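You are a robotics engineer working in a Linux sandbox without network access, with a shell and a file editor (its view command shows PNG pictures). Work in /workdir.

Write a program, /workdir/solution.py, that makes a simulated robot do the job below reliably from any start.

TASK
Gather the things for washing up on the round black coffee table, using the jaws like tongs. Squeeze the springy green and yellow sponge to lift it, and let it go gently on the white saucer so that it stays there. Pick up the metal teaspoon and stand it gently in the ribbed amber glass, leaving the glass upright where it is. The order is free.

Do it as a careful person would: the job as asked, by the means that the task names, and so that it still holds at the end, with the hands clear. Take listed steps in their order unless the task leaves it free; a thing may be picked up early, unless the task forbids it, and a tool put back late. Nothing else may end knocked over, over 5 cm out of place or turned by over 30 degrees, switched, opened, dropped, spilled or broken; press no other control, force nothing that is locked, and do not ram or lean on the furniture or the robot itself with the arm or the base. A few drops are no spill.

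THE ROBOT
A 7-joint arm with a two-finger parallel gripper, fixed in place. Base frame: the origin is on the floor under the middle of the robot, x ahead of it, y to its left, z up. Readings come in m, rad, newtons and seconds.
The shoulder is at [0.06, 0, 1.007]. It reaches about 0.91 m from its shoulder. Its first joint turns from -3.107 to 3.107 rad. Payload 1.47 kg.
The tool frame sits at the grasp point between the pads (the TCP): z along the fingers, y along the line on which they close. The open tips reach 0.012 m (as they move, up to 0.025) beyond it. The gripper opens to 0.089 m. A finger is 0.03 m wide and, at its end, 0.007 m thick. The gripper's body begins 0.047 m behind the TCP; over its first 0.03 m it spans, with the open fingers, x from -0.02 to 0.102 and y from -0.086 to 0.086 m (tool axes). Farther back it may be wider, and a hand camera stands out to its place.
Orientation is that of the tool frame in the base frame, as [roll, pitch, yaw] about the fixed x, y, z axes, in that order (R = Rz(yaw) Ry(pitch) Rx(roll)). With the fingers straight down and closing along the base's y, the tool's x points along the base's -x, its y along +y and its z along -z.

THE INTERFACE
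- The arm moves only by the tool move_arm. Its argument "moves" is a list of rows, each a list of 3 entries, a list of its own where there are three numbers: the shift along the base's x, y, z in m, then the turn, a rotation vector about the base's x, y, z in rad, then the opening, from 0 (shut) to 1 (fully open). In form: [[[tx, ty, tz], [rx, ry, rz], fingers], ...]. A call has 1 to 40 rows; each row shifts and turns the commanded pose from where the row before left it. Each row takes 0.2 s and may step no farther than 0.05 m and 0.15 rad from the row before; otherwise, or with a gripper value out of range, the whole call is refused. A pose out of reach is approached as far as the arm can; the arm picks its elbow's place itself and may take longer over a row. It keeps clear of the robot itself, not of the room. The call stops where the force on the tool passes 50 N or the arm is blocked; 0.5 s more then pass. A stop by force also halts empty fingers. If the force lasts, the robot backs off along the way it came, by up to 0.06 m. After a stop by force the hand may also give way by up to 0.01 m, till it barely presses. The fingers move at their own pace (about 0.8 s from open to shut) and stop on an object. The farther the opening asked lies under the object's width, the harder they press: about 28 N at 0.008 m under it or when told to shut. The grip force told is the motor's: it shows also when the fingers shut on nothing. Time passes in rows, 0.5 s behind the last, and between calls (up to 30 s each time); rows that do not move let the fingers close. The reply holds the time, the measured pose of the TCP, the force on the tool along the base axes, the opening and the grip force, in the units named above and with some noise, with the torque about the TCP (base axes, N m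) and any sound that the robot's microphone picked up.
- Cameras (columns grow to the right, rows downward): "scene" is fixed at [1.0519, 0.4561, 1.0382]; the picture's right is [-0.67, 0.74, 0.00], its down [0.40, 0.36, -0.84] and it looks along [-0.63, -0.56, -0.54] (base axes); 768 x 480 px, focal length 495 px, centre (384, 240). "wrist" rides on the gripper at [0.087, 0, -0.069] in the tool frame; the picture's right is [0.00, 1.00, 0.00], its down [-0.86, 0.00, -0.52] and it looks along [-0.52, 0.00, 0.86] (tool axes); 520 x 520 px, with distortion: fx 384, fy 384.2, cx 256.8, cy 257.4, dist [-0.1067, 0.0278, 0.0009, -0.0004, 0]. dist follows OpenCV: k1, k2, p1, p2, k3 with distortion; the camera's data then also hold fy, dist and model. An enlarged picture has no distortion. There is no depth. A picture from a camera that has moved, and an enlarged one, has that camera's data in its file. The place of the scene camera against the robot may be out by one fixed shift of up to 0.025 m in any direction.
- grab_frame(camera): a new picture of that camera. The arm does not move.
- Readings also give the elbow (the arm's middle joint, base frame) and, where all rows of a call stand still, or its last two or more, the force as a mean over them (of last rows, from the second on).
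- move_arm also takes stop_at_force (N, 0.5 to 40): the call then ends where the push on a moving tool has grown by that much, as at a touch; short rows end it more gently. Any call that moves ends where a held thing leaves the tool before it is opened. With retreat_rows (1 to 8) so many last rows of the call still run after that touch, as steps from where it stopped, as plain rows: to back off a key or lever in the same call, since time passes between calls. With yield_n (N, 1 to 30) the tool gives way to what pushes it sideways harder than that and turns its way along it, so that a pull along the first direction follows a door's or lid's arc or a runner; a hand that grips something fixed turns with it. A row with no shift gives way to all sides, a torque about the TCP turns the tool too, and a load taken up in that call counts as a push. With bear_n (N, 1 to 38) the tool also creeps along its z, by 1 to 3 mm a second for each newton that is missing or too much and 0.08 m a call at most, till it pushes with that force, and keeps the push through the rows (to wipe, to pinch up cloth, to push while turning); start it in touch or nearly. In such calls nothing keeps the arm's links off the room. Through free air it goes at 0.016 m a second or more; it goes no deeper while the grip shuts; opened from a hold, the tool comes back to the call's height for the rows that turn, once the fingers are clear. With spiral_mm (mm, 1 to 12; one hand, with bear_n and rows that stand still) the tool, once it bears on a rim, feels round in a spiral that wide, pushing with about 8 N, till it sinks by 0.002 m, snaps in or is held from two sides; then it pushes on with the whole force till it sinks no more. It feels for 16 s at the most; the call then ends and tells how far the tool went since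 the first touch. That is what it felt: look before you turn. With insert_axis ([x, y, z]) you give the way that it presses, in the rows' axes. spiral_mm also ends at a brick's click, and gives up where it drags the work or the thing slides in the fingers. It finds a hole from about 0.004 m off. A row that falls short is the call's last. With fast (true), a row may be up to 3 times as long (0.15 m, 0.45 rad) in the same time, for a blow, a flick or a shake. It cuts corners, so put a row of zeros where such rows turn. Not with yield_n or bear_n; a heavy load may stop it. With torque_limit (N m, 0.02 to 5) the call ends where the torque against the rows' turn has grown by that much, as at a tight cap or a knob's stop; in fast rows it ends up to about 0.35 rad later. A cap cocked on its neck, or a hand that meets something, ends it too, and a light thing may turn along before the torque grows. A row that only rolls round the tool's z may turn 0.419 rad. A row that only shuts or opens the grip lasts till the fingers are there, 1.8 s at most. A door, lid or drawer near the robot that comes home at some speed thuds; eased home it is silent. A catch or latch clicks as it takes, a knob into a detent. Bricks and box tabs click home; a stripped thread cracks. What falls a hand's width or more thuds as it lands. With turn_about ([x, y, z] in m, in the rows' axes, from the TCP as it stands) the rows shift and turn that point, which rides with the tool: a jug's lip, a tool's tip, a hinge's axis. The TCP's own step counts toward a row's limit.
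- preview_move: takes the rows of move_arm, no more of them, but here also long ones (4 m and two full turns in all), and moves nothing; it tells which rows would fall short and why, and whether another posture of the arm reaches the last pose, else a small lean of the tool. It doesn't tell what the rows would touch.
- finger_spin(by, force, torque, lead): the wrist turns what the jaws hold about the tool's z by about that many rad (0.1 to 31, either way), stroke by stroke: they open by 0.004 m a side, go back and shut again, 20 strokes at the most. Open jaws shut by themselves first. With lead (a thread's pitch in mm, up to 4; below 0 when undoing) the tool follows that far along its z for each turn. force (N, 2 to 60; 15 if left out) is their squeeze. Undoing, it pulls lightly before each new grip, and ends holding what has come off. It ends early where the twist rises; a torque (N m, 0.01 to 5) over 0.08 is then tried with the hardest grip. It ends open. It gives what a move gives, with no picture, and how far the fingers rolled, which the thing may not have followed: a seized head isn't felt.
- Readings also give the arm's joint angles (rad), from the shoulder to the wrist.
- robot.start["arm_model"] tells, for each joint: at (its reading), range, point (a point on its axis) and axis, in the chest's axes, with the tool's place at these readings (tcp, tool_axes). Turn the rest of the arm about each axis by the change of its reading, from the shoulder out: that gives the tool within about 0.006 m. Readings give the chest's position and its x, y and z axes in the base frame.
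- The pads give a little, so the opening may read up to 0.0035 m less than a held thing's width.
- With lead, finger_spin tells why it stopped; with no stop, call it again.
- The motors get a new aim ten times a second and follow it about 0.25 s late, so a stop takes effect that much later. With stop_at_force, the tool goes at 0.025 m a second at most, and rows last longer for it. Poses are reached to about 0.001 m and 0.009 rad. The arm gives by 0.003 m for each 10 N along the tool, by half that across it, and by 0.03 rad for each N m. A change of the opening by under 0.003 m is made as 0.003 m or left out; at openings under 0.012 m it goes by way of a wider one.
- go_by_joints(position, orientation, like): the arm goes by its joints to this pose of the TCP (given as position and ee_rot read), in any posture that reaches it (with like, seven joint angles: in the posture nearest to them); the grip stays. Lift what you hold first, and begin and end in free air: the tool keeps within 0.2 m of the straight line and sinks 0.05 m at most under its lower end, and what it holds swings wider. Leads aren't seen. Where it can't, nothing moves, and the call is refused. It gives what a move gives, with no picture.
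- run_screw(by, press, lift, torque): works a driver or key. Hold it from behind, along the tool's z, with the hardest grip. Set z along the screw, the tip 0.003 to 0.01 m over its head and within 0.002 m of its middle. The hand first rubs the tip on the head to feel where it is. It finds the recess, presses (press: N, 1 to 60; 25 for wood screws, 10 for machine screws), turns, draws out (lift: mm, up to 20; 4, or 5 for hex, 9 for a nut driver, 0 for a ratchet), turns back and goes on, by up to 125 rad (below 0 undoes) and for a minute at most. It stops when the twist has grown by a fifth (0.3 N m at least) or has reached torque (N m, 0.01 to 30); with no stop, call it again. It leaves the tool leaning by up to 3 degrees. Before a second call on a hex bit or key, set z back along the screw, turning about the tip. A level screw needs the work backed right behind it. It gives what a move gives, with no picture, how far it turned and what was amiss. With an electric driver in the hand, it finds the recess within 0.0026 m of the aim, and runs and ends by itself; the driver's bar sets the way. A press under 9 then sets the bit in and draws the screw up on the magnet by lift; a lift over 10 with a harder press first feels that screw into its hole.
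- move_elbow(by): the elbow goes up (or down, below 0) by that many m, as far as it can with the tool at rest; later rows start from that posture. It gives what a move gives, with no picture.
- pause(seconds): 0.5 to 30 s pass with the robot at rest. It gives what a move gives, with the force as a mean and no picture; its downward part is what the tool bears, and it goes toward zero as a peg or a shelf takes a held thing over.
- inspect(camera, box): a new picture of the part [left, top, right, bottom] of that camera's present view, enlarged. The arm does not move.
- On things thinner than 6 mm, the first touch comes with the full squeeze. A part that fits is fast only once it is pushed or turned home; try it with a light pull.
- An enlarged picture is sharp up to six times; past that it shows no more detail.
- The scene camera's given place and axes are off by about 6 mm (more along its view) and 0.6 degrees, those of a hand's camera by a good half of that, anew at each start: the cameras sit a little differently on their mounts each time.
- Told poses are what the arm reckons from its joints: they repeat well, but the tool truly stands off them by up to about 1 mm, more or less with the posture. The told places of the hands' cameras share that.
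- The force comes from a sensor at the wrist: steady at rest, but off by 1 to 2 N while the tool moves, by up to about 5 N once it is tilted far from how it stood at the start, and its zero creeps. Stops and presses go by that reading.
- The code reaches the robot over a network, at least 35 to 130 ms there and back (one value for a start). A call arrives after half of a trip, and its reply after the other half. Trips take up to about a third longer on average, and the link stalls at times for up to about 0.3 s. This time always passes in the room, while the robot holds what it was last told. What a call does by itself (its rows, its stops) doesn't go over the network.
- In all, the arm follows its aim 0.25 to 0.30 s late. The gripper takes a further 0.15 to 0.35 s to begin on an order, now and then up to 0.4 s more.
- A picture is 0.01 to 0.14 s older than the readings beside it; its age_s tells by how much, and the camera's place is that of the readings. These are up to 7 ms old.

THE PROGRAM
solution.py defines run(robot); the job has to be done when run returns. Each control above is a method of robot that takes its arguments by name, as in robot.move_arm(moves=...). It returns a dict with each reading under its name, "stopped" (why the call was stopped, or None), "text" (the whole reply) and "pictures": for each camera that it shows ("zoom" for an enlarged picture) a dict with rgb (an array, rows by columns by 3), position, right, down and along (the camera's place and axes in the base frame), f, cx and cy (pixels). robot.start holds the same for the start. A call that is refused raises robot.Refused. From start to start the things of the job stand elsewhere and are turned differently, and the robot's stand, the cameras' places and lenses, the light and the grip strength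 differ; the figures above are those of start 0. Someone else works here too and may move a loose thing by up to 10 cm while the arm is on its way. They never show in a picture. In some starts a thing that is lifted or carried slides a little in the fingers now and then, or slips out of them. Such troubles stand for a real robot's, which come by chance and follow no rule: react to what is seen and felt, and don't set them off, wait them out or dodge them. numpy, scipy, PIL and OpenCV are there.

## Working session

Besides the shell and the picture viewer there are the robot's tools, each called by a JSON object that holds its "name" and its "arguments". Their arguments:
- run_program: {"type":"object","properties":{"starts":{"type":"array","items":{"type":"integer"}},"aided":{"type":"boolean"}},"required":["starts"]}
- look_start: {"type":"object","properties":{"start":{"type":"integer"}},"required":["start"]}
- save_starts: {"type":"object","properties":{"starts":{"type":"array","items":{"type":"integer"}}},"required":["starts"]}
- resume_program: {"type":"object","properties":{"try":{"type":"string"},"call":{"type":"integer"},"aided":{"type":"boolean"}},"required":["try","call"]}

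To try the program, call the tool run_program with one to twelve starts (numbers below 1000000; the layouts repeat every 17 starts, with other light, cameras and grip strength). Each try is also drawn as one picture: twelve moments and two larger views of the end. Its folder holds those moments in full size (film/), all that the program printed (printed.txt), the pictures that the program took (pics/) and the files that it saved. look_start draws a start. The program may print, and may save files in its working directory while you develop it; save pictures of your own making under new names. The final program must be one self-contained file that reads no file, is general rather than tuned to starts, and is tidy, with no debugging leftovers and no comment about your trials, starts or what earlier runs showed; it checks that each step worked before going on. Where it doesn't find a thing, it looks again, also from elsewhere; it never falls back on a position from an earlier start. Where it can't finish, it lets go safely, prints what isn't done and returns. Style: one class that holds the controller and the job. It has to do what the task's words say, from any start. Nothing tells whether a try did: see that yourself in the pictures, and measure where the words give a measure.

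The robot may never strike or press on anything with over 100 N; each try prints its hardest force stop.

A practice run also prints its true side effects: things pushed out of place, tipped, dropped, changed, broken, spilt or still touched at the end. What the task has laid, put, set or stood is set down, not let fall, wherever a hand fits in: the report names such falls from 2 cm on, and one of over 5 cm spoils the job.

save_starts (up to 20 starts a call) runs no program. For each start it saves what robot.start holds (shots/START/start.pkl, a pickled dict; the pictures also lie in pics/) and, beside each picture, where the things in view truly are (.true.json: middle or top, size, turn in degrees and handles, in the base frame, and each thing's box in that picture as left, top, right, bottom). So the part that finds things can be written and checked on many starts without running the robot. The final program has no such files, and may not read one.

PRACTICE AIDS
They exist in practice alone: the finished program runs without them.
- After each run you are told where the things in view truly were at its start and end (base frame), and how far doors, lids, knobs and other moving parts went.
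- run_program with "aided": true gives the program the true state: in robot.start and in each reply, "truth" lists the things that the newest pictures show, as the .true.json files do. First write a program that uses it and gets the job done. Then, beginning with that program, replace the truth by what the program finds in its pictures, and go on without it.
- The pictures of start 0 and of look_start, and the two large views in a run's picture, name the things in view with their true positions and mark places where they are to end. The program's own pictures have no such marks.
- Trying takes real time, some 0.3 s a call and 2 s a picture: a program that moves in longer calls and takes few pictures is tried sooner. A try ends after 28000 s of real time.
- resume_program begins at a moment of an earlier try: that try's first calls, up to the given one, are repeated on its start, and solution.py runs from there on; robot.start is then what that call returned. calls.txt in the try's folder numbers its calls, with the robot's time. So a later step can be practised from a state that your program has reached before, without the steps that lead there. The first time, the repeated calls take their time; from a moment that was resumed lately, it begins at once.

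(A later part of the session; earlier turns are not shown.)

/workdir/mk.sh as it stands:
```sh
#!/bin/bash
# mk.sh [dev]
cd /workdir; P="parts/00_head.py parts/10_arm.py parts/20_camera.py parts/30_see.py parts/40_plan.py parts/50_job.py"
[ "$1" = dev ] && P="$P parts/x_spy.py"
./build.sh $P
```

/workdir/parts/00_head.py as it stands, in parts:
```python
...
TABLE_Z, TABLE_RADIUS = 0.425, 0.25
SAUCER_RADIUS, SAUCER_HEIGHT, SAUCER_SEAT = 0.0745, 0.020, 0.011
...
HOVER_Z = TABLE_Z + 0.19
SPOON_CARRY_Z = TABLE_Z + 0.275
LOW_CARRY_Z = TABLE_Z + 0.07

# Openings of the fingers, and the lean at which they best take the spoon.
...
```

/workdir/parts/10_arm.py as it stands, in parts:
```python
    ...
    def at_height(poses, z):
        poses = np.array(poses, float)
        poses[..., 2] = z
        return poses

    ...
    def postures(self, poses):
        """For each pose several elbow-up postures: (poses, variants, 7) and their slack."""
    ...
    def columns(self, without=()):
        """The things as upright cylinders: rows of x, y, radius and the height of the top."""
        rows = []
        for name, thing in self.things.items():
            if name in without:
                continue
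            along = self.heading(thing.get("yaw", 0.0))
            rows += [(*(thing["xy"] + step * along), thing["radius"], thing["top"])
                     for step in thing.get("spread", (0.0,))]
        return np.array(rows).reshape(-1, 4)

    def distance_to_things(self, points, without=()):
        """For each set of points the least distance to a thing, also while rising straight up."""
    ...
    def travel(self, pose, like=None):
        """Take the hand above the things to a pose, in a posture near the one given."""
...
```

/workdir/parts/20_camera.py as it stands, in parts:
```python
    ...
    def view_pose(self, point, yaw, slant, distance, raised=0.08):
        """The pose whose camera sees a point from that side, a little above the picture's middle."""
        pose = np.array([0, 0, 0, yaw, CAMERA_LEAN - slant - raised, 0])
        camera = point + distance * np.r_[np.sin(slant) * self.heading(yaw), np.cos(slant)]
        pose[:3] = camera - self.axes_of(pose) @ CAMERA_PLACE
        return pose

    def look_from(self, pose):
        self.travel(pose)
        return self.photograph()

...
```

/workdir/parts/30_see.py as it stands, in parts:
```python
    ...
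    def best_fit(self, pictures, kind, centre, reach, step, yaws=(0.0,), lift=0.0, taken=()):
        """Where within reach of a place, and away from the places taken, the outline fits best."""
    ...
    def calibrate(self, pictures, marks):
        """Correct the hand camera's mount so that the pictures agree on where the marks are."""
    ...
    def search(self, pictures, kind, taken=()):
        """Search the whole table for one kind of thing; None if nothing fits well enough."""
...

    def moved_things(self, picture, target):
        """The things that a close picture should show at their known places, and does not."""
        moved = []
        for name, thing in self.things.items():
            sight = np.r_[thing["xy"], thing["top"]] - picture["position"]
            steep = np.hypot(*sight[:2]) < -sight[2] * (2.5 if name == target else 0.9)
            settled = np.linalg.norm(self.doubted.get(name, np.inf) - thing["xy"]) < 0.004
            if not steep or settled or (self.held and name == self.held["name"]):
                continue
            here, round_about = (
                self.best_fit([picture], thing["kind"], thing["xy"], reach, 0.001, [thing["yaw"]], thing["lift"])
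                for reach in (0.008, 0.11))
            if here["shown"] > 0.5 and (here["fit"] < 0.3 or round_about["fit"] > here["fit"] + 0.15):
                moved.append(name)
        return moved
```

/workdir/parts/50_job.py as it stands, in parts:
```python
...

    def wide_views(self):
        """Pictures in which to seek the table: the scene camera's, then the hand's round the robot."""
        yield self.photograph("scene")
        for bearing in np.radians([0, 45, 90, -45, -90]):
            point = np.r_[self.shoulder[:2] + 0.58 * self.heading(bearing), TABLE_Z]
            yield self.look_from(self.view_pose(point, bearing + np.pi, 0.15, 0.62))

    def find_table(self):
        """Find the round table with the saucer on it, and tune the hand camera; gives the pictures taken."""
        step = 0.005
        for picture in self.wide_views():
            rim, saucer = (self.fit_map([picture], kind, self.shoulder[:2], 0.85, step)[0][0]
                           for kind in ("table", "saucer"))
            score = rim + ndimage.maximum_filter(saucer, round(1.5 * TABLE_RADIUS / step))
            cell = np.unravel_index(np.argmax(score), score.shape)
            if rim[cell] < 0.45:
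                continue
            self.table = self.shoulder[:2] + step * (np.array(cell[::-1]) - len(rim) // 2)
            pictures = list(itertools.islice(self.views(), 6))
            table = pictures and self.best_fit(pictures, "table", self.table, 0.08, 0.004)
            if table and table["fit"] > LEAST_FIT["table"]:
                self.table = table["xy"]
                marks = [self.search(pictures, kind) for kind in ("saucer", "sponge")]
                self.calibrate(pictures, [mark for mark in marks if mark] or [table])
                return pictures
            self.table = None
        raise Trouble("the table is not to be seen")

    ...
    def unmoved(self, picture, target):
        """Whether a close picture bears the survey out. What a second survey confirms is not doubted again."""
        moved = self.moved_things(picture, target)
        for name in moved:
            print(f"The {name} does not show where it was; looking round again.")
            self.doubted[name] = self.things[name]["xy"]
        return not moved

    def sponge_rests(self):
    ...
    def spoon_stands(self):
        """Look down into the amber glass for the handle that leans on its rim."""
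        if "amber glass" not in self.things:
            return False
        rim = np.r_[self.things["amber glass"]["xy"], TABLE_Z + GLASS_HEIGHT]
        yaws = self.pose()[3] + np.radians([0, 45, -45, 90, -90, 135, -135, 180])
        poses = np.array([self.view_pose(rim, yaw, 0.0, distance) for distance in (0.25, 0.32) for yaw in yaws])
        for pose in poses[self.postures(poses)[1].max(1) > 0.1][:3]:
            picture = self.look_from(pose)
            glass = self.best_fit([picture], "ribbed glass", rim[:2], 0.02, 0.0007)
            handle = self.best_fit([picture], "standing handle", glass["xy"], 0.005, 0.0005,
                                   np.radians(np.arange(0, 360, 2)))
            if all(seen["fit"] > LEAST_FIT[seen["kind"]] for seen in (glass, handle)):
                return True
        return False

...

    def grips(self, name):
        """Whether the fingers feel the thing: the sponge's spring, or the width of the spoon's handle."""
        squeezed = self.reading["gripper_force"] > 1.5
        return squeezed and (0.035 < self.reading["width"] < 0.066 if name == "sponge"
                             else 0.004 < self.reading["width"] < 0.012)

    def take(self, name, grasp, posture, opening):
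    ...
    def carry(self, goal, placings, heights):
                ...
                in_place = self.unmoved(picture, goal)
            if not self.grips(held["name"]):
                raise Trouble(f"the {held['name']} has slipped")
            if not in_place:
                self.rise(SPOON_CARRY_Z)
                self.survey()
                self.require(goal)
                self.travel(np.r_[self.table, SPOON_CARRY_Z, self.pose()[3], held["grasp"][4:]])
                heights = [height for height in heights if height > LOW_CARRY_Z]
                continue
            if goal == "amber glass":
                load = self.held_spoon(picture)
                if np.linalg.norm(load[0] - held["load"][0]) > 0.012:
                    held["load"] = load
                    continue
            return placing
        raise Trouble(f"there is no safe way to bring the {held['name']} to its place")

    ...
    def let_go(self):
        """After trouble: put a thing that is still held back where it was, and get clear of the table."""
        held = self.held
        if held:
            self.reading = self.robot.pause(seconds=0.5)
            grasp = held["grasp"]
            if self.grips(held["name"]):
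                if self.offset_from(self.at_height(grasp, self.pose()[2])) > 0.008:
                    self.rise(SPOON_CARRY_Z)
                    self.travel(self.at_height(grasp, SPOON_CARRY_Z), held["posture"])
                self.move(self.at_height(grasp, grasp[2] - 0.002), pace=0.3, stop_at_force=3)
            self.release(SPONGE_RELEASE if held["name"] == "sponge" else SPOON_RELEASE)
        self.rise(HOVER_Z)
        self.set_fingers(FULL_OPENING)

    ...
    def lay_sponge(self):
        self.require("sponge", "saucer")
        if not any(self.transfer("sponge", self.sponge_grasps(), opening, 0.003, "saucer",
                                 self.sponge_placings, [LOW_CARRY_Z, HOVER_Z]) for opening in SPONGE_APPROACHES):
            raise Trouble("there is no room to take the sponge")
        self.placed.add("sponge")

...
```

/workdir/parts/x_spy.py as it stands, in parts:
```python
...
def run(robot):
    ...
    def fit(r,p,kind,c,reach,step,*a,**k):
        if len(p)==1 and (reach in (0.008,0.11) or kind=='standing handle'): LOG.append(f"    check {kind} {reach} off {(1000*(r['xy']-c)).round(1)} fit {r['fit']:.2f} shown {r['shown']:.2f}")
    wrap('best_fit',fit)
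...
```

```bash
cd /workdir && ls runs | tail -5 && ls runs/009_start11 && grep -v "pause\|check " runs/009_start11/log.txt | cut -c1-230 | sed -n 1,140p
```

```text
008_start3
008_start6
008_start7
009_start11
009_start14
calls.txt
data.pkl
film
film.png
log.txt
pics
printed.txt
solution.py
  1 move_arm t 1.2 p [0.4172, 0.2427, 0.8385] F [0.1, 0.0, 0.1] w 0.0888 gf 0.0 
picture 0
  4 move_arm t 4.1 p [0.531, 0.2067, 0.8459] F [0.2, 0.2, 0.2] w 0.0888 gf 0.1 
picture 1
  7 move_arm t 10.0 p [0.6464, 0.2489, 0.8457] F [-0.1, -0.2, -0.3] w 0.0888 gf 0.0 
picture 2
  10 move_arm t 15.7 p [0.623, 0.1294, 0.8459] F [-0.1, -0.3, -0.5] w 0.0888 gf 0.2 
picture 3
  13 go_by_joints t 19.5 p [0.5551, 0.141, 0.8455] F [-0.1, 0.0, -0.1] w 0.0888 gf 0.0 
  14 move_arm t 20.3 p [0.5548, 0.1415, 0.846] F [0.0, 0.0, 0.0] w 0.0888 gf 0.1 
picture 4
  17 move_arm t 26.1 p [0.6692, 0.1825, 0.8468] F [0.1, -0.5, -0.6] w 0.0888 gf 0.0 
picture 5
  20 go_by_joints t 30.8 p [0.5764, 0.2611, 0.8457] F [0.1, 0.2, -0.1] w 0.0888 gf 0.0 
  21 move_arm t 31.6 p [0.5766, 0.2606, 0.8466] F [0.1, 0.1, -0.2] w 0.0888 gf 0.0 
picture 6
mount [-0.7053 -0.0576 -0.4247  1.4266 -2.7139 -0.3695] table [0.5933 0.1975]
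found in 6: saucer [0.4648 0.2984] 0 0.84; spoon [0.5465 0.1184] 44 0.64; sponge [0.6186 0.3705] 123 0.72; clear glass [0.4568 0.143 ] 0 0.64; paper cup [0.7305 0.1874] 0 0.51; amber glass [0.5867 0.0028] 0 0.59; smoked glass [0.7
plan sponge sponge_placings (array([0.616 , 0.3689, 0.4599]), array([123.,  -0., -12.]))
  24 move_arm t 36.9 p [0.5766, 0.2605, 0.8465] F [0.1, 0.1, -0.2] w 0.0888 gf 0.0 
  25 move_arm t 39.3 p [0.615, 0.3693, 0.614] F [-0.1, -0.3, -0.6] w 0.0888 gf 0.0 
picture 7
  28 move_arm t 46.2 p [0.6165, 0.3692, 0.4958] F [0.3, 0.1, -0.4] w 0.0888 gf 0.1 
picture 8
  31 move_arm t 49.4 p [0.6165, 0.3693, 0.4642] F [0.0, -0.3, -0.6] w 0.0888 gf 0.2 
  33 move_arm t 52.0 p [0.6164, 0.3687, 0.4594] F [0.2, -0.1, -0.7] w 0.0888 gf 0.0 
  34 move_arm t 55.6 p [0.6165, 0.3691, 0.4607] F [-0.2, -0.2, 2.0] w 0.0497 gf 6.1 
  35 move_arm t 56.9 p [0.6162, 0.3684, 0.4849] F [0.0, -0.3, -0.9] w 0.0497 gf 4.9 
  36 move_arm t 60.7 p [0.4623, 0.2971, 0.6147] F [0.0, -0.2, -1.0] w 0.0497 gf 4.8 
picture 9
  39 move_arm t 64.0 p [0.4631, 0.2976, 0.4948] F [-0.1, -0.5, -1.0] w 0.0497 gf 4.5 
picture 10
placing [0.4627 0.297  0.4717] [123.  -0. -12.]
  43 move_arm t 73.7 p [0.4627, 0.2968, 0.4715] F [0.2, -0.1, 0.7] w 0.0497 gf 5.0 stopped in row 33: the force on the tool changed by as much as was ask
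touch dz -0.0002
  44 move_arm t 76.7 p [0.4627, 0.2978, 0.4715] F [0.2, -0.1, -0.7] w 0.0783 gf 0.0 
  45 move_arm t 79.0 p [0.4642, 0.2977, 0.5109] F [0.2, 0.1, -0.8] w 0.0783 gf 0.1 
  46 move_arm t 80.7 p [0.4632, 0.297, 0.6149] F [0.0, -0.2, -0.9] w 0.0783 gf 0.0 
  47 move_arm t 82.3 p [0.4637, 0.2972, 0.6151] F [0.0, -0.4, -0.8] w 0.0883 gf 0.1 
  48 move_arm t 85.3 p [0.5238, 0.2096, 0.8462] F [-0.1, 0.4, -0.1] w 0.0883 gf 0.1 
picture 11
  51 move_arm t 91.8 p [0.6367, 0.251, 0.8461] F [-0.1, 0.0, -0.3] w 0.0883 gf 0.0 
picture 12
  54 move_arm t 97.6 p [0.6171, 0.1315, 0.8461] F [-0.2, -0.6, -0.3] w 0.0883 gf 0.1 
picture 13
found in 3: saucer [0.4648 0.2985] 0 0.82; spoon [0.5469 0.1185] 43 0.65; sponge [0.4652 0.2994] 123 0.87; clear glass [0.4564 0.1424] 0 0.65; paper cup [0.7309 0.1901] 0 0.52; amber glass [0.5862 0.0032] 0 0.58; smoked glass [0.7
plan spoon standing_placings None
plan spoon shifting_placings (array([0.548 , 0.1196, 0.4535]), array([ 43., -20.,   0.]))
  57 move_arm t 103.5 p [0.6171, 0.1314, 0.8462] F [-0.1, -0.7, -0.4] w 0.0243 gf 0.1 
  58 move_arm t 108.8 p [0.5483, 0.1193, 0.6147] F [0.0, 0.2, 0.4] w 0.0243 gf 0.1 
picture 14
  61 move_arm t 116.1 p [0.5483, 0.1198, 0.4879] F [-0.2, 0.1, 0.0] w 0.0243 gf 0.1 
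picture 15
  64 move_arm t 119.3 p [0.5474, 0.1194, 0.4576] F [-0.2, 0.0, 0.0] w 0.0243 gf 0.1 
  66 move_arm t 122.3 p [0.5477, 0.1196, 0.454] F [-0.4, 0.1, 1.1] w 0.0243 gf 0.1 stopped in row 6: the force on the tool changed by as much as was aske
  67 move_arm t 123.1 p [0.5477, 0.1196, 0.454] F [-0.6, -0.1, 1.0] w 0.0243 gf 0.0 
  68 move_arm t 125.0 p [0.5477, 0.1197, 0.454] F [0.0, 0.3, 0.1] w 0.0065 gf 27.3 
  69 move_arm t 126.3 p [0.5473, 0.1196, 0.4796] F [0.0, 0.2, -0.1] w 0.0 gf 13.6 
  71 move_arm t 129.9 p [0.5478, 0.1197, 0.4797] F [-0.2, 0.3, 0.0] w 0.0159 gf 0.2 
  72 move_arm t 131.3 p [0.548, 0.1198, 0.5194] F [-0.3, 0.2, 0.1] w 0.0159 gf 0.0 
  73 move_arm t 132.9 p [0.5478, 0.1192, 0.615] F [0.0, 0.4, 0.2] w 0.0159 gf 0.1 
  74 move_arm t 135.0 p [0.5476, 0.1191, 0.6147] F [-0.1, 0.4, 0.3] w 0.0888 gf 0.1 
  75 move_arm t 140.8 p [0.5246, 0.2104, 0.8465] F [-0.3, 0.5, 0.0] w 0.0888 gf 0.0 
picture 16
  78 move_arm t 146.6 p [0.6378, 0.2508, 0.8461] F [-0.1, 0.0, -0.5] w 0.0888 gf 0.1 
picture 17
  81 move_arm t 152.3 p [0.618, 0.132, 0.8451] F [-0.4, -0.1, -0.3] w 0.0888 gf 0.0 
picture 18
found in 3: saucer [0.4647 0.2984] 0 0.83; spoon [0.5428 0.1147] 42 0.66; sponge [0.4652 0.2993] 123 0.86; clear glass [0.456  0.1424] 0 0.66; paper cup [0.731  0.1901] 0 0.53; amber glass [0.5867 0.0031] 0 0.59; smoked glass [0.7
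plan spoon standing_placings None
plan spoon shifting_placings (array([0.5522, 0.123 , 0.4535]), array([ 42., -20.,  -0.]))
  84 move_arm t 157.9 p [0.6182, 0.1317, 0.8453] F [-0.2, -0.1, -0.5] w 0.0243 gf 0.0 
  85 move_arm t 163.0 p [0.5518, 0.1232, 0.6151] F [0.0, 0.3, 0.6] w 0.0243 gf 0.1 
picture 19
  88 move_arm t 170.1 p [0.5523, 0.1229, 0.4885] F [0.0, 0.1, 0.4] w 0.0243 gf 0.1 
picture 20
  91 move_arm t 173.3 p [0.553, 0.1231, 0.4578] F [0.2, 0.0, 0.5] w 0.0243 gf 0.0 
  93 move_arm t 176.6 p [0.553, 0.1233, 0.454] F [-0.2, 0.0, 0.6] w 0.0243 gf 0.0 stopped in row 8: the force on the tool changed by as much as was aske
  94 move_arm t 177.5 p [0.553, 0.1233, 0.454] F [-0.1, 0.0, 0.4] w 0.0243 gf 0.0 
  95 move_arm t 179.3 p [0.552, 0.1229, 0.454] F [0.0, -0.1, 0.3] w 0.0059 gf 26.8 
  96 move_arm t 180.6 p [0.5518, 0.1229, 0.4793] F [-0.1, -0.1, -0.1] w 0.0059 gf 26.8 
  97 move_arm t 186.9 p [0.6401, 0.1266, 0.4952] F [0.5, 0.3, -0.2] w 0.0059 gf 27.2 
picture 21
placing [0.6395 0.1269 0.454 ] [-60. -20.   0.]
  100 move_arm t 189.7 p [0.639, 0.1272, 0.4734] F [0.0, 0.2, -0.4] w 0.0059 gf 27.0 
  102 move_arm t 194.9 p [0.6394, 0.1271, 0.4616] F [-0.1, 0.3, 0.3] w 0.0059 gf 27.2 stopped in row 17: the force on the tool changed by as much as was ask
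touch dz 0.0076
  103 move_arm t 197.1 p [0.6394, 0.127, 0.4615] F [0.0, 0.3, 0.0] w 0.0159 gf 0.0 
  104 move_arm t 198.6 p [0.6395, 0.1268, 0.5015] F [-0.1, 0.6, -0.4] w 0.0159 gf 0.1 
  105 move_arm t 200.3 p [0.6396, 0.1268, 0.6153] F [-0.2, 0.5, 0.2] w 0.0159 gf 0.0 
  106 move_arm t 202.3 p [0.64, 0.1269, 0.6154] F [0.2, 0.3, -0.3] w 0.0888 gf 0.1 
  107 move_arm t 204.2 p [0.6398, 0.1274, 0.7251] F [0.2, 0.4, -0.2] w 0.0888 gf 0.1 
  108 go_by_joints t 209.0 p [0.5236, 0.2095, 0.8464] F [0.1, -0.3, -0.2] w 0.0888 gf 0.1 
  109 move_arm t 209.9 p [0.5247, 0.2084, 0.8454] F [0.0, 0.0, 0.2] w 0.0888 gf 0.1 
picture 22
  112 move_arm t 215.6 p [0.6379, 0.2523, 0.845] F [-0.1, -0.5, -0.7] w 0.0888 gf 0.2 
picture 23
  115 go_by_joints t 220.3 p [0.6171, 0.1317, 0.8455] F [0.1, -1.0, -0.3] w 0.0888 gf 0.0 
  116 move_arm t 221.2 p [0.6182, 0.132, 0.8469] F [-0.1, -0.7, -0.6] w 0.0888 gf 0.0 
picture 24
found in 3: saucer [0.465  0.2984] 0 0.82; spoon [0.6315 0.1398] 300 0.55; sponge [0.4655 0.2993] 123 0.87; clear glass [0.4563 0.1428] 0 0.67; paper cup [0.7305 0.1874] 0 0.53; amber glass [0.5865 0.0031] 0 0.57; smoked glass [0.
plan spoon standing_placings (array([0.612 , 0.1736, 0.4532]), array([300.,  45.,   0.]))
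  119 move_arm t 226.2 p [0.6182, 0.132, 0.8468] F [-0.2, -0.7, -0.5] w 0.0235 gf 0.0 
  120 move_arm t 228.6 p [0.6118, 0.173, 0.615] F [0.1, -1.4, -1.4] w 0.0235 gf 0.0 
picture 25
  123 move_arm t 235.7 p [0.6116, 0.1739, 0.4875] F [0.4, -1.4, -1.4] w 0.0235 gf 0.1 
picture 26
  126 move_arm t 238.9 p [0.6123, 0.1735, 0.4572] F [0.0, -1.4, -1.5] w 0.0235 gf 0.1 
  128 move_arm t 242.4 p [0.6123, 0.1738, 0.4537] F [0.0, -1.3, -0.7] w 0.0235 gf 0.6 stopped in row 9: the force on the tool changed by as much as was aske
  129 move_arm t 243.3 p [0.6124, 0.1738, 0.4537] F [0.0, -1.4, -1.3] w 0.0235 gf 0.0 
  130 move_arm t 245.1 p [0.6122, 0.1736, 0.4539] F [0.0, -1.2, -1.5] w 0.0081 gf 28.2 
  131 move_arm t 246.4 p [0.6117, 0.173, 0.4795] F [0.0, -1.4, -1.7] w 0.0081 gf 27.7 
  132 move_arm t 251.7 p [0.5885, 0.0048, 0.6994] F [-0.2, 0.6, -0.2] w 0.0081 gf 27.7 
picture 27
  135 move_arm t 255.7 p [0.5875, 0.0029, 0.7007] F [0.3, 0.5, 0.0] w 0.0081 gf 27.8 
picture 28
held tip shift [ 0.5574 -2.0311  0.558 ]
placing [0.588  0.0029 0.5477] [-60. -30.  -0.]
  138 move_arm t 263.8 p [0.5889, 0.0027, 0.5671] F [0.2, 0.6, 0.0] w 0.0076 gf 27.5 
  140 move_arm t 271.7 p [0.5882, 0.0031, 0.5444] F [0.3, 0.7, 0.3] w 0.0076 gf 28.0 stopped in row 31: the force on the tool changed by as much as was ask
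touch dz -0.0033
  141 move_arm t 273.3 p [0.5882, 0.0031, 0.5444] F [0.2, 0.5, 0.2] w 0.0159 gf 0.0 
  142 move_arm t 275.0 p [0.5882, 0.0022, 0.5845] F [0.2, 0.5, 0.1] w 0.0159 gf 0.0 
  143 move_arm t 276.2 p [0.5879, 0.0028, 0.6145] F [0.2, 0.9, 0.4] w 0.0159 gf 0.1 
  144 move_arm t 278.2 p [0.5883, 0.003, 0.615] F [0.4, 0.8, 0.2] w 0.0883 gf 0.0 
  145 move_arm t 280.0 p [0.5886, 0.0027, 0.725] F [0.6, 0.5, 0.0] w 0.0883 gf 0.0 
  146 go_by_joints t 284.6 p [0.5241, 0.209, 0.8463] F [0.2, -0.3, 0.2] w 0.0883 gf 0.0 
  147 move_arm t 285.5 p [0.5242, 0.2089, 0.8463] F [0.2, -0.4, 0.2] w 0.0883 gf 0.0 
picture 29
  150 move_arm t 291.3 p [0.6378, 0.2517, 0.8454] F [0.2, -0.8, -0.4] w 0.0883 gf 0.1 
picture 30
  153 go_by_joints t 296.0 p [0.6173, 0.1315, 0.8462] F [0.1, -0.9, -0.3] w 0.0883 gf 0.1 
  154 move_arm t 296.8 p [0.6183, 0.1319, 0.8464] F [-0.1, -0.9, -0.6] w 0.0883 gf 0.0 
picture 31
found in 3: saucer [0.4648 0.2985] 0 0.81; sponge [0.4653 0.2993] 123 0.87; clear glass [0.4564 0.1424] 0 0.66; paper cup [0.7289 0.1889] 0 0.52; amber glass [0.586  0.0043] 0 0.54; smoked glass [0.7322 0.2919] 0 0.75
  157 move_arm t 300.4 p [0.5691, 0.0485, 0.6962] F [0.1, -1.3, -0.7] w 0.0883 gf 0.1 
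picture 32
```

View /workdir/runs/009_start14/film.png

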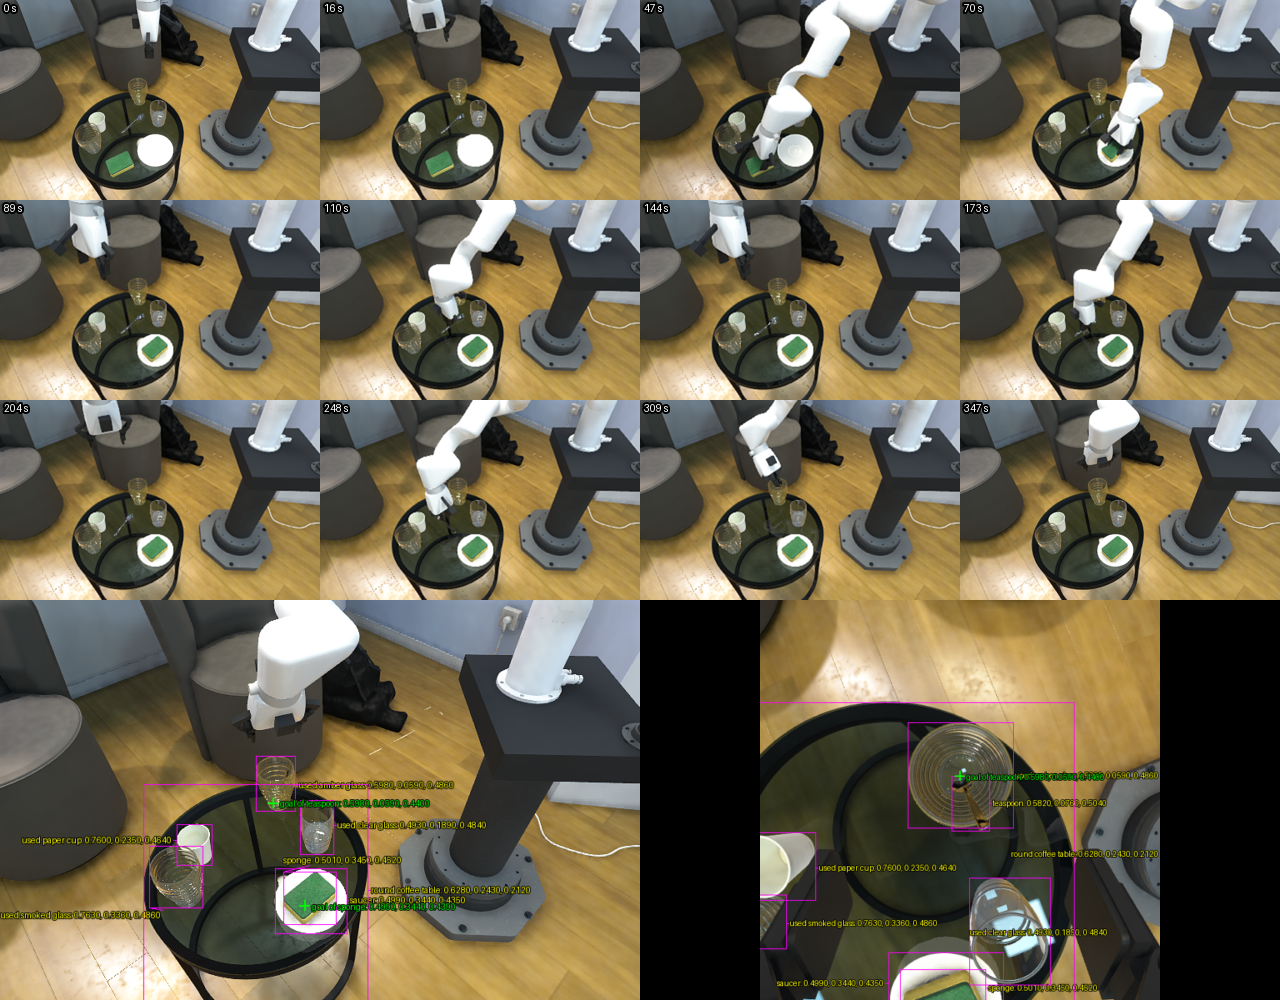

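```bash
cd /workdir && grep -v "pause\|check \|^picture\|w 0.08[89]" runs/009_start14/log.txt | cut -c1-150 | sed -n '12,200p'; grep -h -A1 "check.*0.008" runs/009_start1*/log.txt | grep check | awk '{printf "%s%s", $0, (NR%2?" |":"\n")}' | sed 's/    check//g' | cut -c1-150 | head -70; grep -h "standing handle" runs/009*/log.txt
```

```text
  43 move_arm t 75.4 p [0.4953, 0.3401, 0.6149] F [-0.1, -0.3, 0.3] w 0.078 gf 0.1 
found in 3: saucer [0.4996 0.3427] 0 0.84; sponge [0.5018 0.3433] 46 0.92; spoon [0.6139 0.2042] 228 0.54; clear glass [0.4926 0.1874] 0 0.63; paper c
plan spoon standing_placings None
plan spoon shifting_placings (array([0.6259, 0.2177, 0.4499]), array([-132.,   -0.,    0.]))
  57 move_arm t 100.2 p [0.6548, 0.1796, 0.8455] F [0.0, -0.2, 0.4] w 0.0236 gf 0.1 
  58 move_arm t 103.2 p [0.6257, 0.2171, 0.6162] F [-0.3, 0.0, 1.0] w 0.0236 gf 0.1 
  61 move_arm t 110.4 p [0.6262, 0.2182, 0.4849] F [-0.3, 0.0, 0.1] w 0.0236 gf 0.1 
  64 move_arm t 113.4 p [0.6258, 0.2176, 0.4542] F [-0.2, 0.0, 0.4] w 0.0236 gf 0.0 
  66 move_arm t 116.6 p [0.6252, 0.2174, 0.4501] F [-0.1, 0.0, 0.6] w 0.0236 gf 0.1 stopped in row 7: the force on the tool changed by as much as was 
  67 move_arm t 117.4 p [0.6252, 0.2174, 0.4501] F [-0.2, -0.2, 0.6] w 0.0236 gf 0.0 
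  68 move_arm t 119.2 p [0.6254, 0.2178, 0.4504] F [-0.2, 0.2, 0.3] w 0.008 gf 25.1 
  69 move_arm t 120.4 p [0.625, 0.2175, 0.4754] F [-0.4, -0.1, -0.3] w 0.008 gf 24.7 
  70 move_arm t 122.5 p [0.625, 0.2175, 0.6128] F [-0.4, -0.3, 0.0] w 0.0 gf 20.9 stopped in row 7: the held thing left the tool; the commanded pose i
  72 move_arm t 125.9 p [0.6252, 0.2176, 0.6129] F [-0.4, -0.2, 0.2] w 0.016 gf 0.1 
found in 3: saucer [0.4994 0.3429] 0 0.84; sponge [0.5015 0.3436] 47 0.92; spoon [0.6393 0.224 ] 226 0.62; clear glass [0.4925 0.1876] 0 0.63; paper c
plan spoon standing_placings None
plan spoon shifting_placings (array([0.6488, 0.2338, 0.4521]), array([-134.,  -10.,    0.]))
  86 move_arm t 153.5 p [0.6558, 0.1794, 0.8462] F [-0.3, 0.4, 0.2] w 0.0236 gf 0.1 
  87 move_arm t 156.9 p [0.6494, 0.234, 0.6159] F [0.1, 0.0, 0.4] w 0.0236 gf 0.1 
  90 move_arm t 163.9 p [0.6492, 0.2333, 0.488] F [-0.3, -0.4, 0.2] w 0.0236 gf 0.0 
  93 move_arm t 167.1 p [0.6486, 0.2338, 0.4562] F [-0.4, 0.0, 0.1] w 0.0236 gf 0.2 
  95 move_arm t 170.2 p [0.6494, 0.234, 0.4524] F [-0.3, 0.2, 0.8] w 0.0236 gf 0.1 stopped in row 7: the force on the tool changed by as much as was a
  96 move_arm t 171.0 p [0.6495, 0.2341, 0.4524] F [0.2, -0.2, 0.7] w 0.0236 gf 0.1 
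  97 move_arm t 172.8 p [0.6498, 0.2338, 0.4536] F [0.1, 0.5, 3.3] w 0.0068 gf 25.4 
  98 move_arm t 174.2 p [0.6483, 0.2335, 0.4779] F [-0.2, 0.0, 0.0] w 0.0028 gf 22.1 
  100 move_arm t 177.9 p [0.6486, 0.2339, 0.4779] F [-0.2, -0.1, 0.6] w 0.016 gf 0.0 
  101 move_arm t 179.3 p [0.6485, 0.234, 0.518] F [-0.5, -0.1, 0.6] w 0.016 gf 0.0 
  102 move_arm t 180.7 p [0.6487, 0.2339, 0.6147] F [0.0, -0.1, 0.1] w 0.016 gf 0.0 
found in 3: saucer [0.4995 0.3428] 0 0.83; sponge [0.5017 0.3435] 46 0.92; spoon [0.6539 0.2114] 240 0.53; clear glass [0.4926 0.1875] 0 0.62; paper c
plan spoon standing_placings None
plan spoon shifting_placings (array([0.6552, 0.2137, 0.4521]), array([60., 10.,  0.]))
  116 move_arm t 207.9 p [0.6552, 0.1782, 0.8459] F [-0.1, -0.1, 0.0] w 0.024 gf 0.0 
  117 move_arm t 212.8 p [0.6545, 0.2147, 0.6146] F [0.2, -0.2, 0.5] w 0.024 gf 0.0 
  120 move_arm t 219.8 p [0.6556, 0.2133, 0.4877] F [-0.2, -0.2, -0.2] w 0.024 gf 0.0 
  123 move_arm t 222.9 p [0.6557, 0.2148, 0.456] F [-0.1, 0.2, 0.5] w 0.024 gf 0.0 
  125 move_arm t 225.9 p [0.6554, 0.2139, 0.4524] F [0.1, -0.2, 0.7] w 0.024 gf 0.1 stopped in row 7: the force on the tool changed by as much as was 
  126 move_arm t 226.7 p [0.6555, 0.214, 0.4524] F [0.2, -0.4, 0.7] w 0.024 gf 0.1 
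  127 move_arm t 228.5 p [0.6556, 0.214, 0.4533] F [0.1, 0.2, 0.3] w 0.0068 gf 25.1 
  128 move_arm t 229.8 p [0.6553, 0.2134, 0.4781] F [0.1, 0.1, 0.0] w 0.0068 gf 24.6 
  129 move_arm t 234.7 p [0.6452, 0.206, 0.4947] F [0.1, -0.4, -0.2] w 0.0068 gf 25.0 
placing [0.6453 0.2058 0.4533] [135.  10.   0.]
  132 move_arm t 237.3 p [0.6457, 0.2063, 0.4738] F [0.4, -0.3, 0.4] w 0.0068 gf 24.6 
  134 move_arm t 244.6 p [0.6457, 0.2055, 0.4532] F [0.0, -0.1, 0.6] w 0.0068 gf 24.3 stopped in row 28: the force on the tool changed by as much as w
touch dz -0.0001
  135 move_arm t 246.2 p [0.6454, 0.2058, 0.4531] F [-0.1, 0.0, -0.1] w 0.0164 gf 0.0 
  136 move_arm t 247.6 p [0.6449, 0.206, 0.4925] F [-0.3, 0.4, 0.1] w 0.0164 gf 0.0 
  137 move_arm t 249.2 p [0.6443, 0.206, 0.6156] F [-0.4, 0.2, 0.1] w 0.0164 gf 0.0 
found in 3: saucer [0.4994 0.3427] 0 0.84; sponge [0.5014 0.3432] 47 0.92; spoon [0.6467 0.2042] 315 0.58; clear glass [0.4926 0.1873] 0 0.61; paper c
plan spoon standing_placings (array([0.6209, 0.2301, 0.4537]), array([315.,  40.,   0.]))
  151 move_arm t 271.8 p [0.6551, 0.179, 0.8459] F [-0.5, -0.3, 0.4] w 0.0244 gf 0.1 
  152 move_arm t 274.3 p [0.6202, 0.231, 0.6152] F [-0.2, 0.0, 0.0] w 0.0248 gf 0.2 
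  155 move_arm t 281.3 p [0.6203, 0.2299, 0.4889] F [-0.4, -0.1, 0.5] w 0.0244 gf 0.0 
  158 move_arm t 284.4 p [0.6212, 0.23, 0.4573] F [-0.3, -0.2, -0.1] w 0.0248 gf 0.0 
  160 move_arm t 287.4 p [0.6211, 0.2307, 0.454] F [-0.3, -0.1, 1.2] w 0.0248 gf 0.2 stopped in row 7: the force on the tool changed by as much as was
  161 move_arm t 288.2 p [0.6211, 0.2307, 0.454] F [-0.6, -0.2, 1.0] w 0.0244 gf 0.0 
  162 move_arm t 290.0 p [0.6211, 0.2307, 0.454] F [-0.4, -0.1, 0.7] w 0.008 gf 24.9 
  163 move_arm t 291.4 p [0.6208, 0.2299, 0.4789] F [-0.2, -0.1, -0.4] w 0.008 gf 24.8 
  164 move_arm t 296.6 p [0.599, 0.062, 0.7005] F [0.0, 0.0, -0.1] w 0.008 gf 24.9 
  167 move_arm t 300.8 p [0.5983, 0.06, 0.7005] F [0.0, 0.0, 0.2] w 0.008 gf 24.3 
held tip shift [-3.53   -0.2899  3.6797]
placing [0.5985 0.0605 0.5458] [-40. -35.  -0.]
  170 move_arm t 308.6 p [0.5987, 0.0601, 0.5657] F [0.2, 0.2, -0.2] w 0.0076 gf 25.2 
  172 move_arm t 317.4 p [0.5991, 0.0608, 0.5398] F [0.1, 0.3, 0.2] w 0.0076 gf 25.3 stopped in row 35: the force on the tool changed by as much as wa
touch dz -0.0060
  173 move_arm t 319.8 p [0.5989, 0.0608, 0.5397] F [0.2, 0.3, 0.1] w 0.0164 gf 0.1 
  174 move_arm t 321.2 p [0.5984, 0.0608, 0.5792] F [-0.1, 0.1, 0.2] w 0.0164 gf 0.0 
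  175 move_arm t 322.3 p [0.5984, 0.0608, 0.6154] F [0.0, -0.1, -0.1] w 0.0164 gf 0.1 
found in 3: saucer [0.4994 0.3428] 0 0.84; sponge [0.5016 0.3434] 47 0.92; clear glass [0.4924 0.1878] 0 0.62; paper cup [0.7629 0.2345] 0 0.59; amber
 saucer 0.008 off [-1.  -2.5] fit 0.81 shown 0.30 | saucer 0.11 off [-1.  -2.5] fit 0.81 shown 0.30
 sponge 0.008 off [-5.3  0.7] fit 0.52 shown 1.00 | sponge 0.11 off [-5.4  0.7] fit 0.52 shown 1.00
 sponge 0.008 off [-6.  -0.2] fit 0.54 shown 1.00 | sponge 0.11 off [-6.1 -0.2] fit 0.54 shown 1.00
 saucer 0.008 off [-2.3 -0. ] fit 0.86 shown 0.61 | saucer 0.11 off [-2.3 -0. ] fit 0.86 shown 0.61
 saucer 0.008 off [-3.3 -0.2] fit 0.68 shown 0.66 | saucer 0.11 off [-3.3 -0.2] fit 0.68 shown 0.66
 spoon 0.008 off [0.4 1.8] fit 0.79 shown 0.80 | spoon 0.11 off [0.4 1.8] fit 0.79 shown 0.80
 paper cup 0.008 off [-3.  -6.5] fit 0.00 shown 0.00 | paper cup 0.11 off [-52.9 -89.9] fit 0.30 shown 0.14
 spoon 0.008 off [-3.2 -1.6] fit 0.75 shown 1.00 | spoon 0.11 off [-3.2 -1.6] fit 0.75 shown 1.00
 spoon 0.008 off [1.1 2.6] fit 0.73 shown 0.85 | spoon 0.11 off [1.1 2.6] fit 0.73 shown 0.85
 paper cup 0.008 off [-3.  -6.5] fit 0.00 shown 0.00 | paper cup 0.11 off [-59.  -88.9] fit 0.31 shown 0.20
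 spoon 0.008 off [-3.  -1.1] fit 0.74 shown 1.00 | spoon 0.11 off [-3.  -1.1] fit 0.74 shown 1.00
 saucer 0.008 off [-3.  -6.5] fit 0.00 shown 0.00 | saucer 0.11 off [ 60.3 -85.8] fit 0.17 shown 0.33
 spoon 0.008 off [0.6 1.2] fit 0.68 shown 1.00 | spoon 0.11 off [0.6 1.2] fit 0.68 shown 1.00
 sponge 0.008 off [-3.  -6.5] fit 0.00 shown 0.00 | sponge 0.11 off [ 85.4 -68.6] fit 0.11 shown 0.27
 clear glass 0.008 off [2.1 4.2] fit 0.10 shown 0.08 | clear glass 0.11 off [48.5 18.8] fit 0.57 shown 0.28
 paper cup 0.008 off [-2.2  4.3] fit 0.54 shown 1.00 | paper cup 0.11 off [-7.5 89.1] fit 0.57 shown 0.34
 spoon 0.008 off [ 2.1 -1.9] fit 0.60 shown 1.00 | spoon 0.11 off [ 2.1 -1.9] fit 0.60 shown 1.00
 ribbed glass 0.008 off [ 5.4 -4.8] fit 0.77 shown 0.95 | ribbed glass 0.11 off [ 5.8 -5.3] fit 0.77 shown 0.95
 ribbed glass 0.008 off [1.1 0.5] fit 0.74 shown 0.67 | ribbed glass 0.11 off [1.1 0.5] fit 0.74 shown 0.67
 saucer 0.008 off [0.5 1.1] fit 0.94 shown 0.72 | saucer 0.11 off [0.5 1.1] fit 0.94 shown 0.72
 sponge 0.008 off [0.3 1.6] fit 0.73 shown 1.00 | sponge 0.11 off [0.3 1.6] fit 0.73 shown 1.00
 spoon 0.008 off [-3.  -6.5] fit 0.00 shown 0.00 | spoon 0.11 off [-75.   77.6] fit 0.34 shown 0.93
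 ribbed glass 0.008 off [ 0.3 -1. ] fit 0.64 shown 0.38 | ribbed glass 0.11 off [ 0.3 -1. ] fit 0.64 shown 0.38
 sponge 0.008 off [0.8 2.1] fit 0.81 shown 1.00 | sponge 0.11 off [0.8 2.1] fit 0.81 shown 1.00
 saucer 0.008 off [0.  1.1] fit 0.88 shown 0.58 | saucer 0.11 off [0.  1.1] fit 0.88 shown 0.58
 saucer 0.008 off [ 0.2 -0.9] fit 0.95 shown 0.52 | saucer 0.11 off [ 0.2 -0.9] fit 0.95 shown 0.52
 spoon 0.008 off [-0.9 -0.7] fit 0.73 shown 1.00 | spoon 0.11 off [-0.9 -0.7] fit 0.73 shown 1.00
 clear glass 0.008 off [ 1.2 -1.6] fit 0.47 shown 0.23 | clear glass 0.11 off [32. 85.] fit 0.69 shown 0.45
 ribbed glass 0.008 off [-2.3  6.7] fit 0.26 shown 0.11 | ribbed glass 0.11 off [-11.4 108.2] fit 0.46 shown 0.77
 spoon 0.008 off [-1.6 -1. ] fit 0.79 shown 1.00 | spoon 0.11 off [-1.6 -1. ] fit 0.79 shown 1.00
 saucer 0.008 off [ 0.3 -1.4] fit 0.94 shown 0.38 | saucer 0.11 off [ 0.3 -1.4] fit 0.94 shown 0.38
 spoon 0.008 off [ 0.1 -0.9] fit 0.78 shown 0.90 | spoon 0.11 off [ 0.1 -0.9] fit 0.78 shown 0.90
 clear glass 0.008 off [-3.  -6.5] fit 0.00 shown 0.00 | clear glass 0.11 off [49.6 71.9] fit 0.78 shown 0.44
 ribbed glass 0.008 off [-0. -7.] fit 0.00 shown 0.00 | ribbed glass 0.11 off [38.9 44.3] fit 0.31 shown 0.19
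 spoon 0.008 off [ 0.5 -0.1] fit 0.82 shown 1.00 | spoon 0.11 off [ 0.5 -0.1] fit 0.82 shown 1.00
 saucer 0.008 off [ 0.5 -0.6] fit 0.92 shown 0.41 | saucer 0.11 off [ 0.5 -0.6] fit 0.92 shown 0.41
 sponge 0.008 off [-3.  -6.5] fit 0.00 shown 0.00 | sponge 0.11 off [97.  39.2] fit 0.23 shown 0.38
 spoon 0.008 off [-0.1  0.9] fit 0.72 shown 1.00 | spoon 0.11 off [-0.1  0.9] fit 0.72 shown 1.00
 paper cup 0.008 off [-2.1  0.8] fit 0.65 shown 1.00 | paper cup 0.11 off [-2.1  0.8] fit 0.65 shown 1.00
 ribbed glass 0.008 off [-3. -7.] fit 0.08 shown 0.05 | ribbed glass 0.11 off [-17.3  -5. ] fit 0.46 shown 0.17
 spoon 0.008 off [-0.4  0.4] fit 0.75 shown 0.91 | spoon 0.11 off [-0.4  0.4] fit 0.75 shown 0.91
 saucer 0.008 off [ 0.2 -0.2] fit 0.33 shown 0.12 | saucer 0.11 off [ 0.2 -0.2] fit 0.33 shown 0.12
 sponge 0.008 off [-3.  -6.5] fit 0.00 shown 0.00 | sponge 0.11 off [ 43. -36.] fit 0.24 shown 0.22
 spoon 0.008 off [0.2 0.1] fit 0.73 shown 1.00 | spoon 0.11 off [0.2 0.1] fit 0.73 shown 1.00
 clear glass 0.008 off [ 1.  -2.1] fit 0.29 shown 0.19 | clear glass 0.11 off [42.8 21.6] fit 0.57 shown 0.33
 paper cup 0.008 off [-1.4 -2.2] fit 0.52 shown 1.00 | paper cup 0.11 off [-7.4 84.8] fit 0.54 shown 0.42
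 spoon 0.008 off [ 0.8 -1. ] fit 0.68 shown 1.00 | spoon 0.11 off [ 0.8 -1. ] fit 0.68 shown 1.00
 ribbed glass 0.008 off [0.  0.5] fit 0.74 shown 0.94 | ribbed glass 0.11 off [0.  0.5] fit 0.74 shown 0.94
 ribbed glass 0.008 off [ 2.1 -3.4] fit 0.81 shown 0.52 | ribbed glass 0.11 off [ 2.1 -3.4] fit 0.81 shown 0.52
    check standing handle 0.005 off [ 0.4 -1.9] fit 0.61 shown 1.00
    check standing handle 0.005 off [1.2 2.1] fit 0.51 shown 1.00
```

```bash
cd /workdir && cat > ed.py <<'E'
H,A,C,S,P,J,X=('/workdir/parts/%s.py'%n for n in('00_head','10_arm','20_camera','30_see','40_plan','50_job','x_spy'))
def sub(path,old,new,count=1):
    s=open(path).read(); assert old in s,(path,old); open(path,'w').write(s.replace(old,new,count))
E
python3 - <<'E'
from ed import *
sub(H,'''LOW_CARRY_Z = TABLE_Z + 0.07
''','''LOW_CARRY_ZS = (TABLE_Z + 0.075, TABLE_Z + 0.095, HOVER_Z)
''')
sub(J,'[LOW_CARRY_Z, HOVER_Z]','LOW_CARRY_ZS',2)
sub(J,'heights = [height for height in heights if height > LOW_CARRY_Z]\n                continue','continue')
sub(J,'''    def wide_views(self):''','''    def close_views(self, point, slant, distance, count):
        """Pictures of a point from sides that the arm can reach and that lie well apart."""
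        yaws = self.pose()[3] + np.radians([0, 135, -135, 90, -90, 180, 45, -45])
        poses = np.array([self.view_pose(point, yaw, slant, distance) for yaw in yaws])
        for pose in poses[self.postures(poses)[1].max(1) > 0.1][:count]:
            yield self.look_from(pose)

    def wide_views(self):''')
sub(J,'''                marks = [self.search(pictures, kind) for kind in ("saucer", "sponge")]
                self.calibrate(pictures, [mark for mark in marks if mark] or [table])
''','''                marks = list(filter(None, (self.search(pictures, kind) for kind in ("saucer", "sponge")))) or [table]
                close = self.close_views(np.r_[marks[0]["xy"], TABLE_Z + SAUCER_HEIGHT], 0.3, 0.28, 3)
                self.calibrate([*pictures, *close], marks)
''')
sub(J,'''        yaws = self.pose()[3] + np.radians([0, 45, -45, 90, -90, 135, -135, 180])
        poses = np.array([self.view_pose(rim, yaw, 0.0, distance) for distance in (0.25, 0.32) for yaw in yaws])
        for pose in poses[self.postures(poses)[1].max(1) > 0.1][:3]:
            picture = self.look_from(pose)
''','''        for picture in self.close_views(rim, 0.0, 0.25, 3):
''')
sub(J,'''    def grips(self, name):
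        """Whether the fingers feel the thing: the sponge's spring, or the width of the spoon's handle."""
        squeezed = self.reading["gripper_force"] > 1.5
        return squeezed and (0.035 < self.reading["width"] < 0.066 if name == "sponge"
                             else 0.004 < self.reading["width"] < 0.012)
''','''    def squeezes(self):
        """Whether there is anything between the pads."""
        return self.reading["gripper_force"] > 1.5 and self.reading["width"] > 0.001

    def grips(self, name):
        """Whether the pads hold the thing across its width."""
        least, most = (0.035, 0.066) if name == "sponge" else (0.004, 0.012)
        return self.squeezes() and least < self.reading["width"] < most
''')
sub(J,'''            if self.grips(held["name"]):
                if self.offset_from''','''            if self.squeezes():
                if self.offset_from''')
sub(S,'''            if here["shown"] > 0.5 and (here["fit"] < 0.3 or round_about["fit"] > here["fit"] + 0.15):
                moved.append(name)
''','''            shifted = name == target and np.linalg.norm(here["xy"] - thing["xy"]) > 0.006
            bettered = name == target and round_about["fit"] > here["fit"] + 0.15
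            if here["shown"] > 0.5 and (here["fit"] < 0.3 or shifted or bettered):
                moved.append(name)
''')
sub(X,"if len(p)==1 and (reach in (0.008,0.11) or kind=='standing handle')","if len(p)==1 and (reach in (0.008,) and r['shown']>0.3 or kind=='standing handle')")
E
sed -n '/def carry/,/def set_down/p' parts/50_job.py; ./mk.sh dev
```

```text
    def carry(self, goal, placings, heights):
        """Bring the held thing to just over its goal, following a goal or a load that has moved."""
        held = self.held
        for _ in range(5):
            route, _ = self.plan_carry(held["name"], self.pose(), self.joints(), held["load"],
                                       placings(held["grasp"], held["load"]), heights)
            if route is None:
                break
            lifted, over, ready, placing = route
            self.go(lifted, over, pace=0.6)
            picture = self.photograph()
            in_place = self.unmoved(picture, goal)
            if in_place and self.offset_from(ready) > 0.008:
                self.go(ready, pace=0.5)
                picture = self.photograph()
                in_place = self.unmoved(picture, goal)
            if not self.grips(held["name"]):
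                raise Trouble(f"the {held['name']} has slipped")
            if not in_place:
                self.rise(SPOON_CARRY_Z)
                self.survey()
                self.require(goal)
                self.travel(np.r_[self.table, SPOON_CARRY_Z, self.pose()[3], held["grasp"][4:]])
                continue
            if goal == "amber glass":
                load = self.held_spoon(picture)
                if np.linalg.norm(load[0] - held["load"][0]) > 0.012:
                    held["load"] = load
                    continue
            return placing
        raise Trouble(f"there is no safe way to bring the {held['name']} to its place")

    def set_down(self, placing):
1086 solution.py
```

```bash
cd /workdir && python3 - <<'E'
from ed import *
sub(J,'''                self.travel(np.r_[self.table, SPOON_CARRY_Z, self.pose()[3], held["grasp"][4:]])
''','''                self.travel(self.at_height(held["grasp"], SPOON_CARRY_Z), held["posture"])
''')
s=open(S).read(); i=s.index('    def moved_things')
s=s[:i]+'''    def has_moved(self, picture, thing, closely):
        """Whether a picture that should show a thing at its known place does not."""
        sight = np.r_[thing["xy"], thing["top"]] - picture["position"]
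        if np.hypot(*sight[:2]) > -sight[2] * (2.5 if closely else 0.9):
            return False

        def fit_within(reach):
            return self.best_fit([picture], thing["kind"], thing["xy"], reach, 0.001, [thing["yaw"]], thing["lift"])

        here = fit_within(0.008)
        if here["shown"] < 0.5:
            return False
        return here["fit"] < 0.3 or closely and (np.linalg.norm(here["xy"] - thing["xy"]) > 0.006
                                                 or fit_within(0.11)["fit"] > here["fit"] + 0.15)
'''
open(S,'w').write(s)
sub(J,'''        moved = self.moved_things(picture, target)
        for name in moved:
            print(f"The {name} does not show where it was; looking round again.")
            self.doubted[name] = self.things[name]["xy"]
        return not moved
''','''        for name, thing in self.things.items():
            confirmed = np.linalg.norm(self.doubted.get(name, np.inf) - thing["xy"]) < 0.004
            in_hand = self.held and name == self.held["name"]
            if not (confirmed or in_hand) and self.has_moved(picture, thing, closely=name == target):
                print(f"The {name} does not show where it was.")
                self.doubted[name] = thing["xy"]
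                return False
        return True
''')
E
./mk.sh dev
```

```text
1086 solution.py
```

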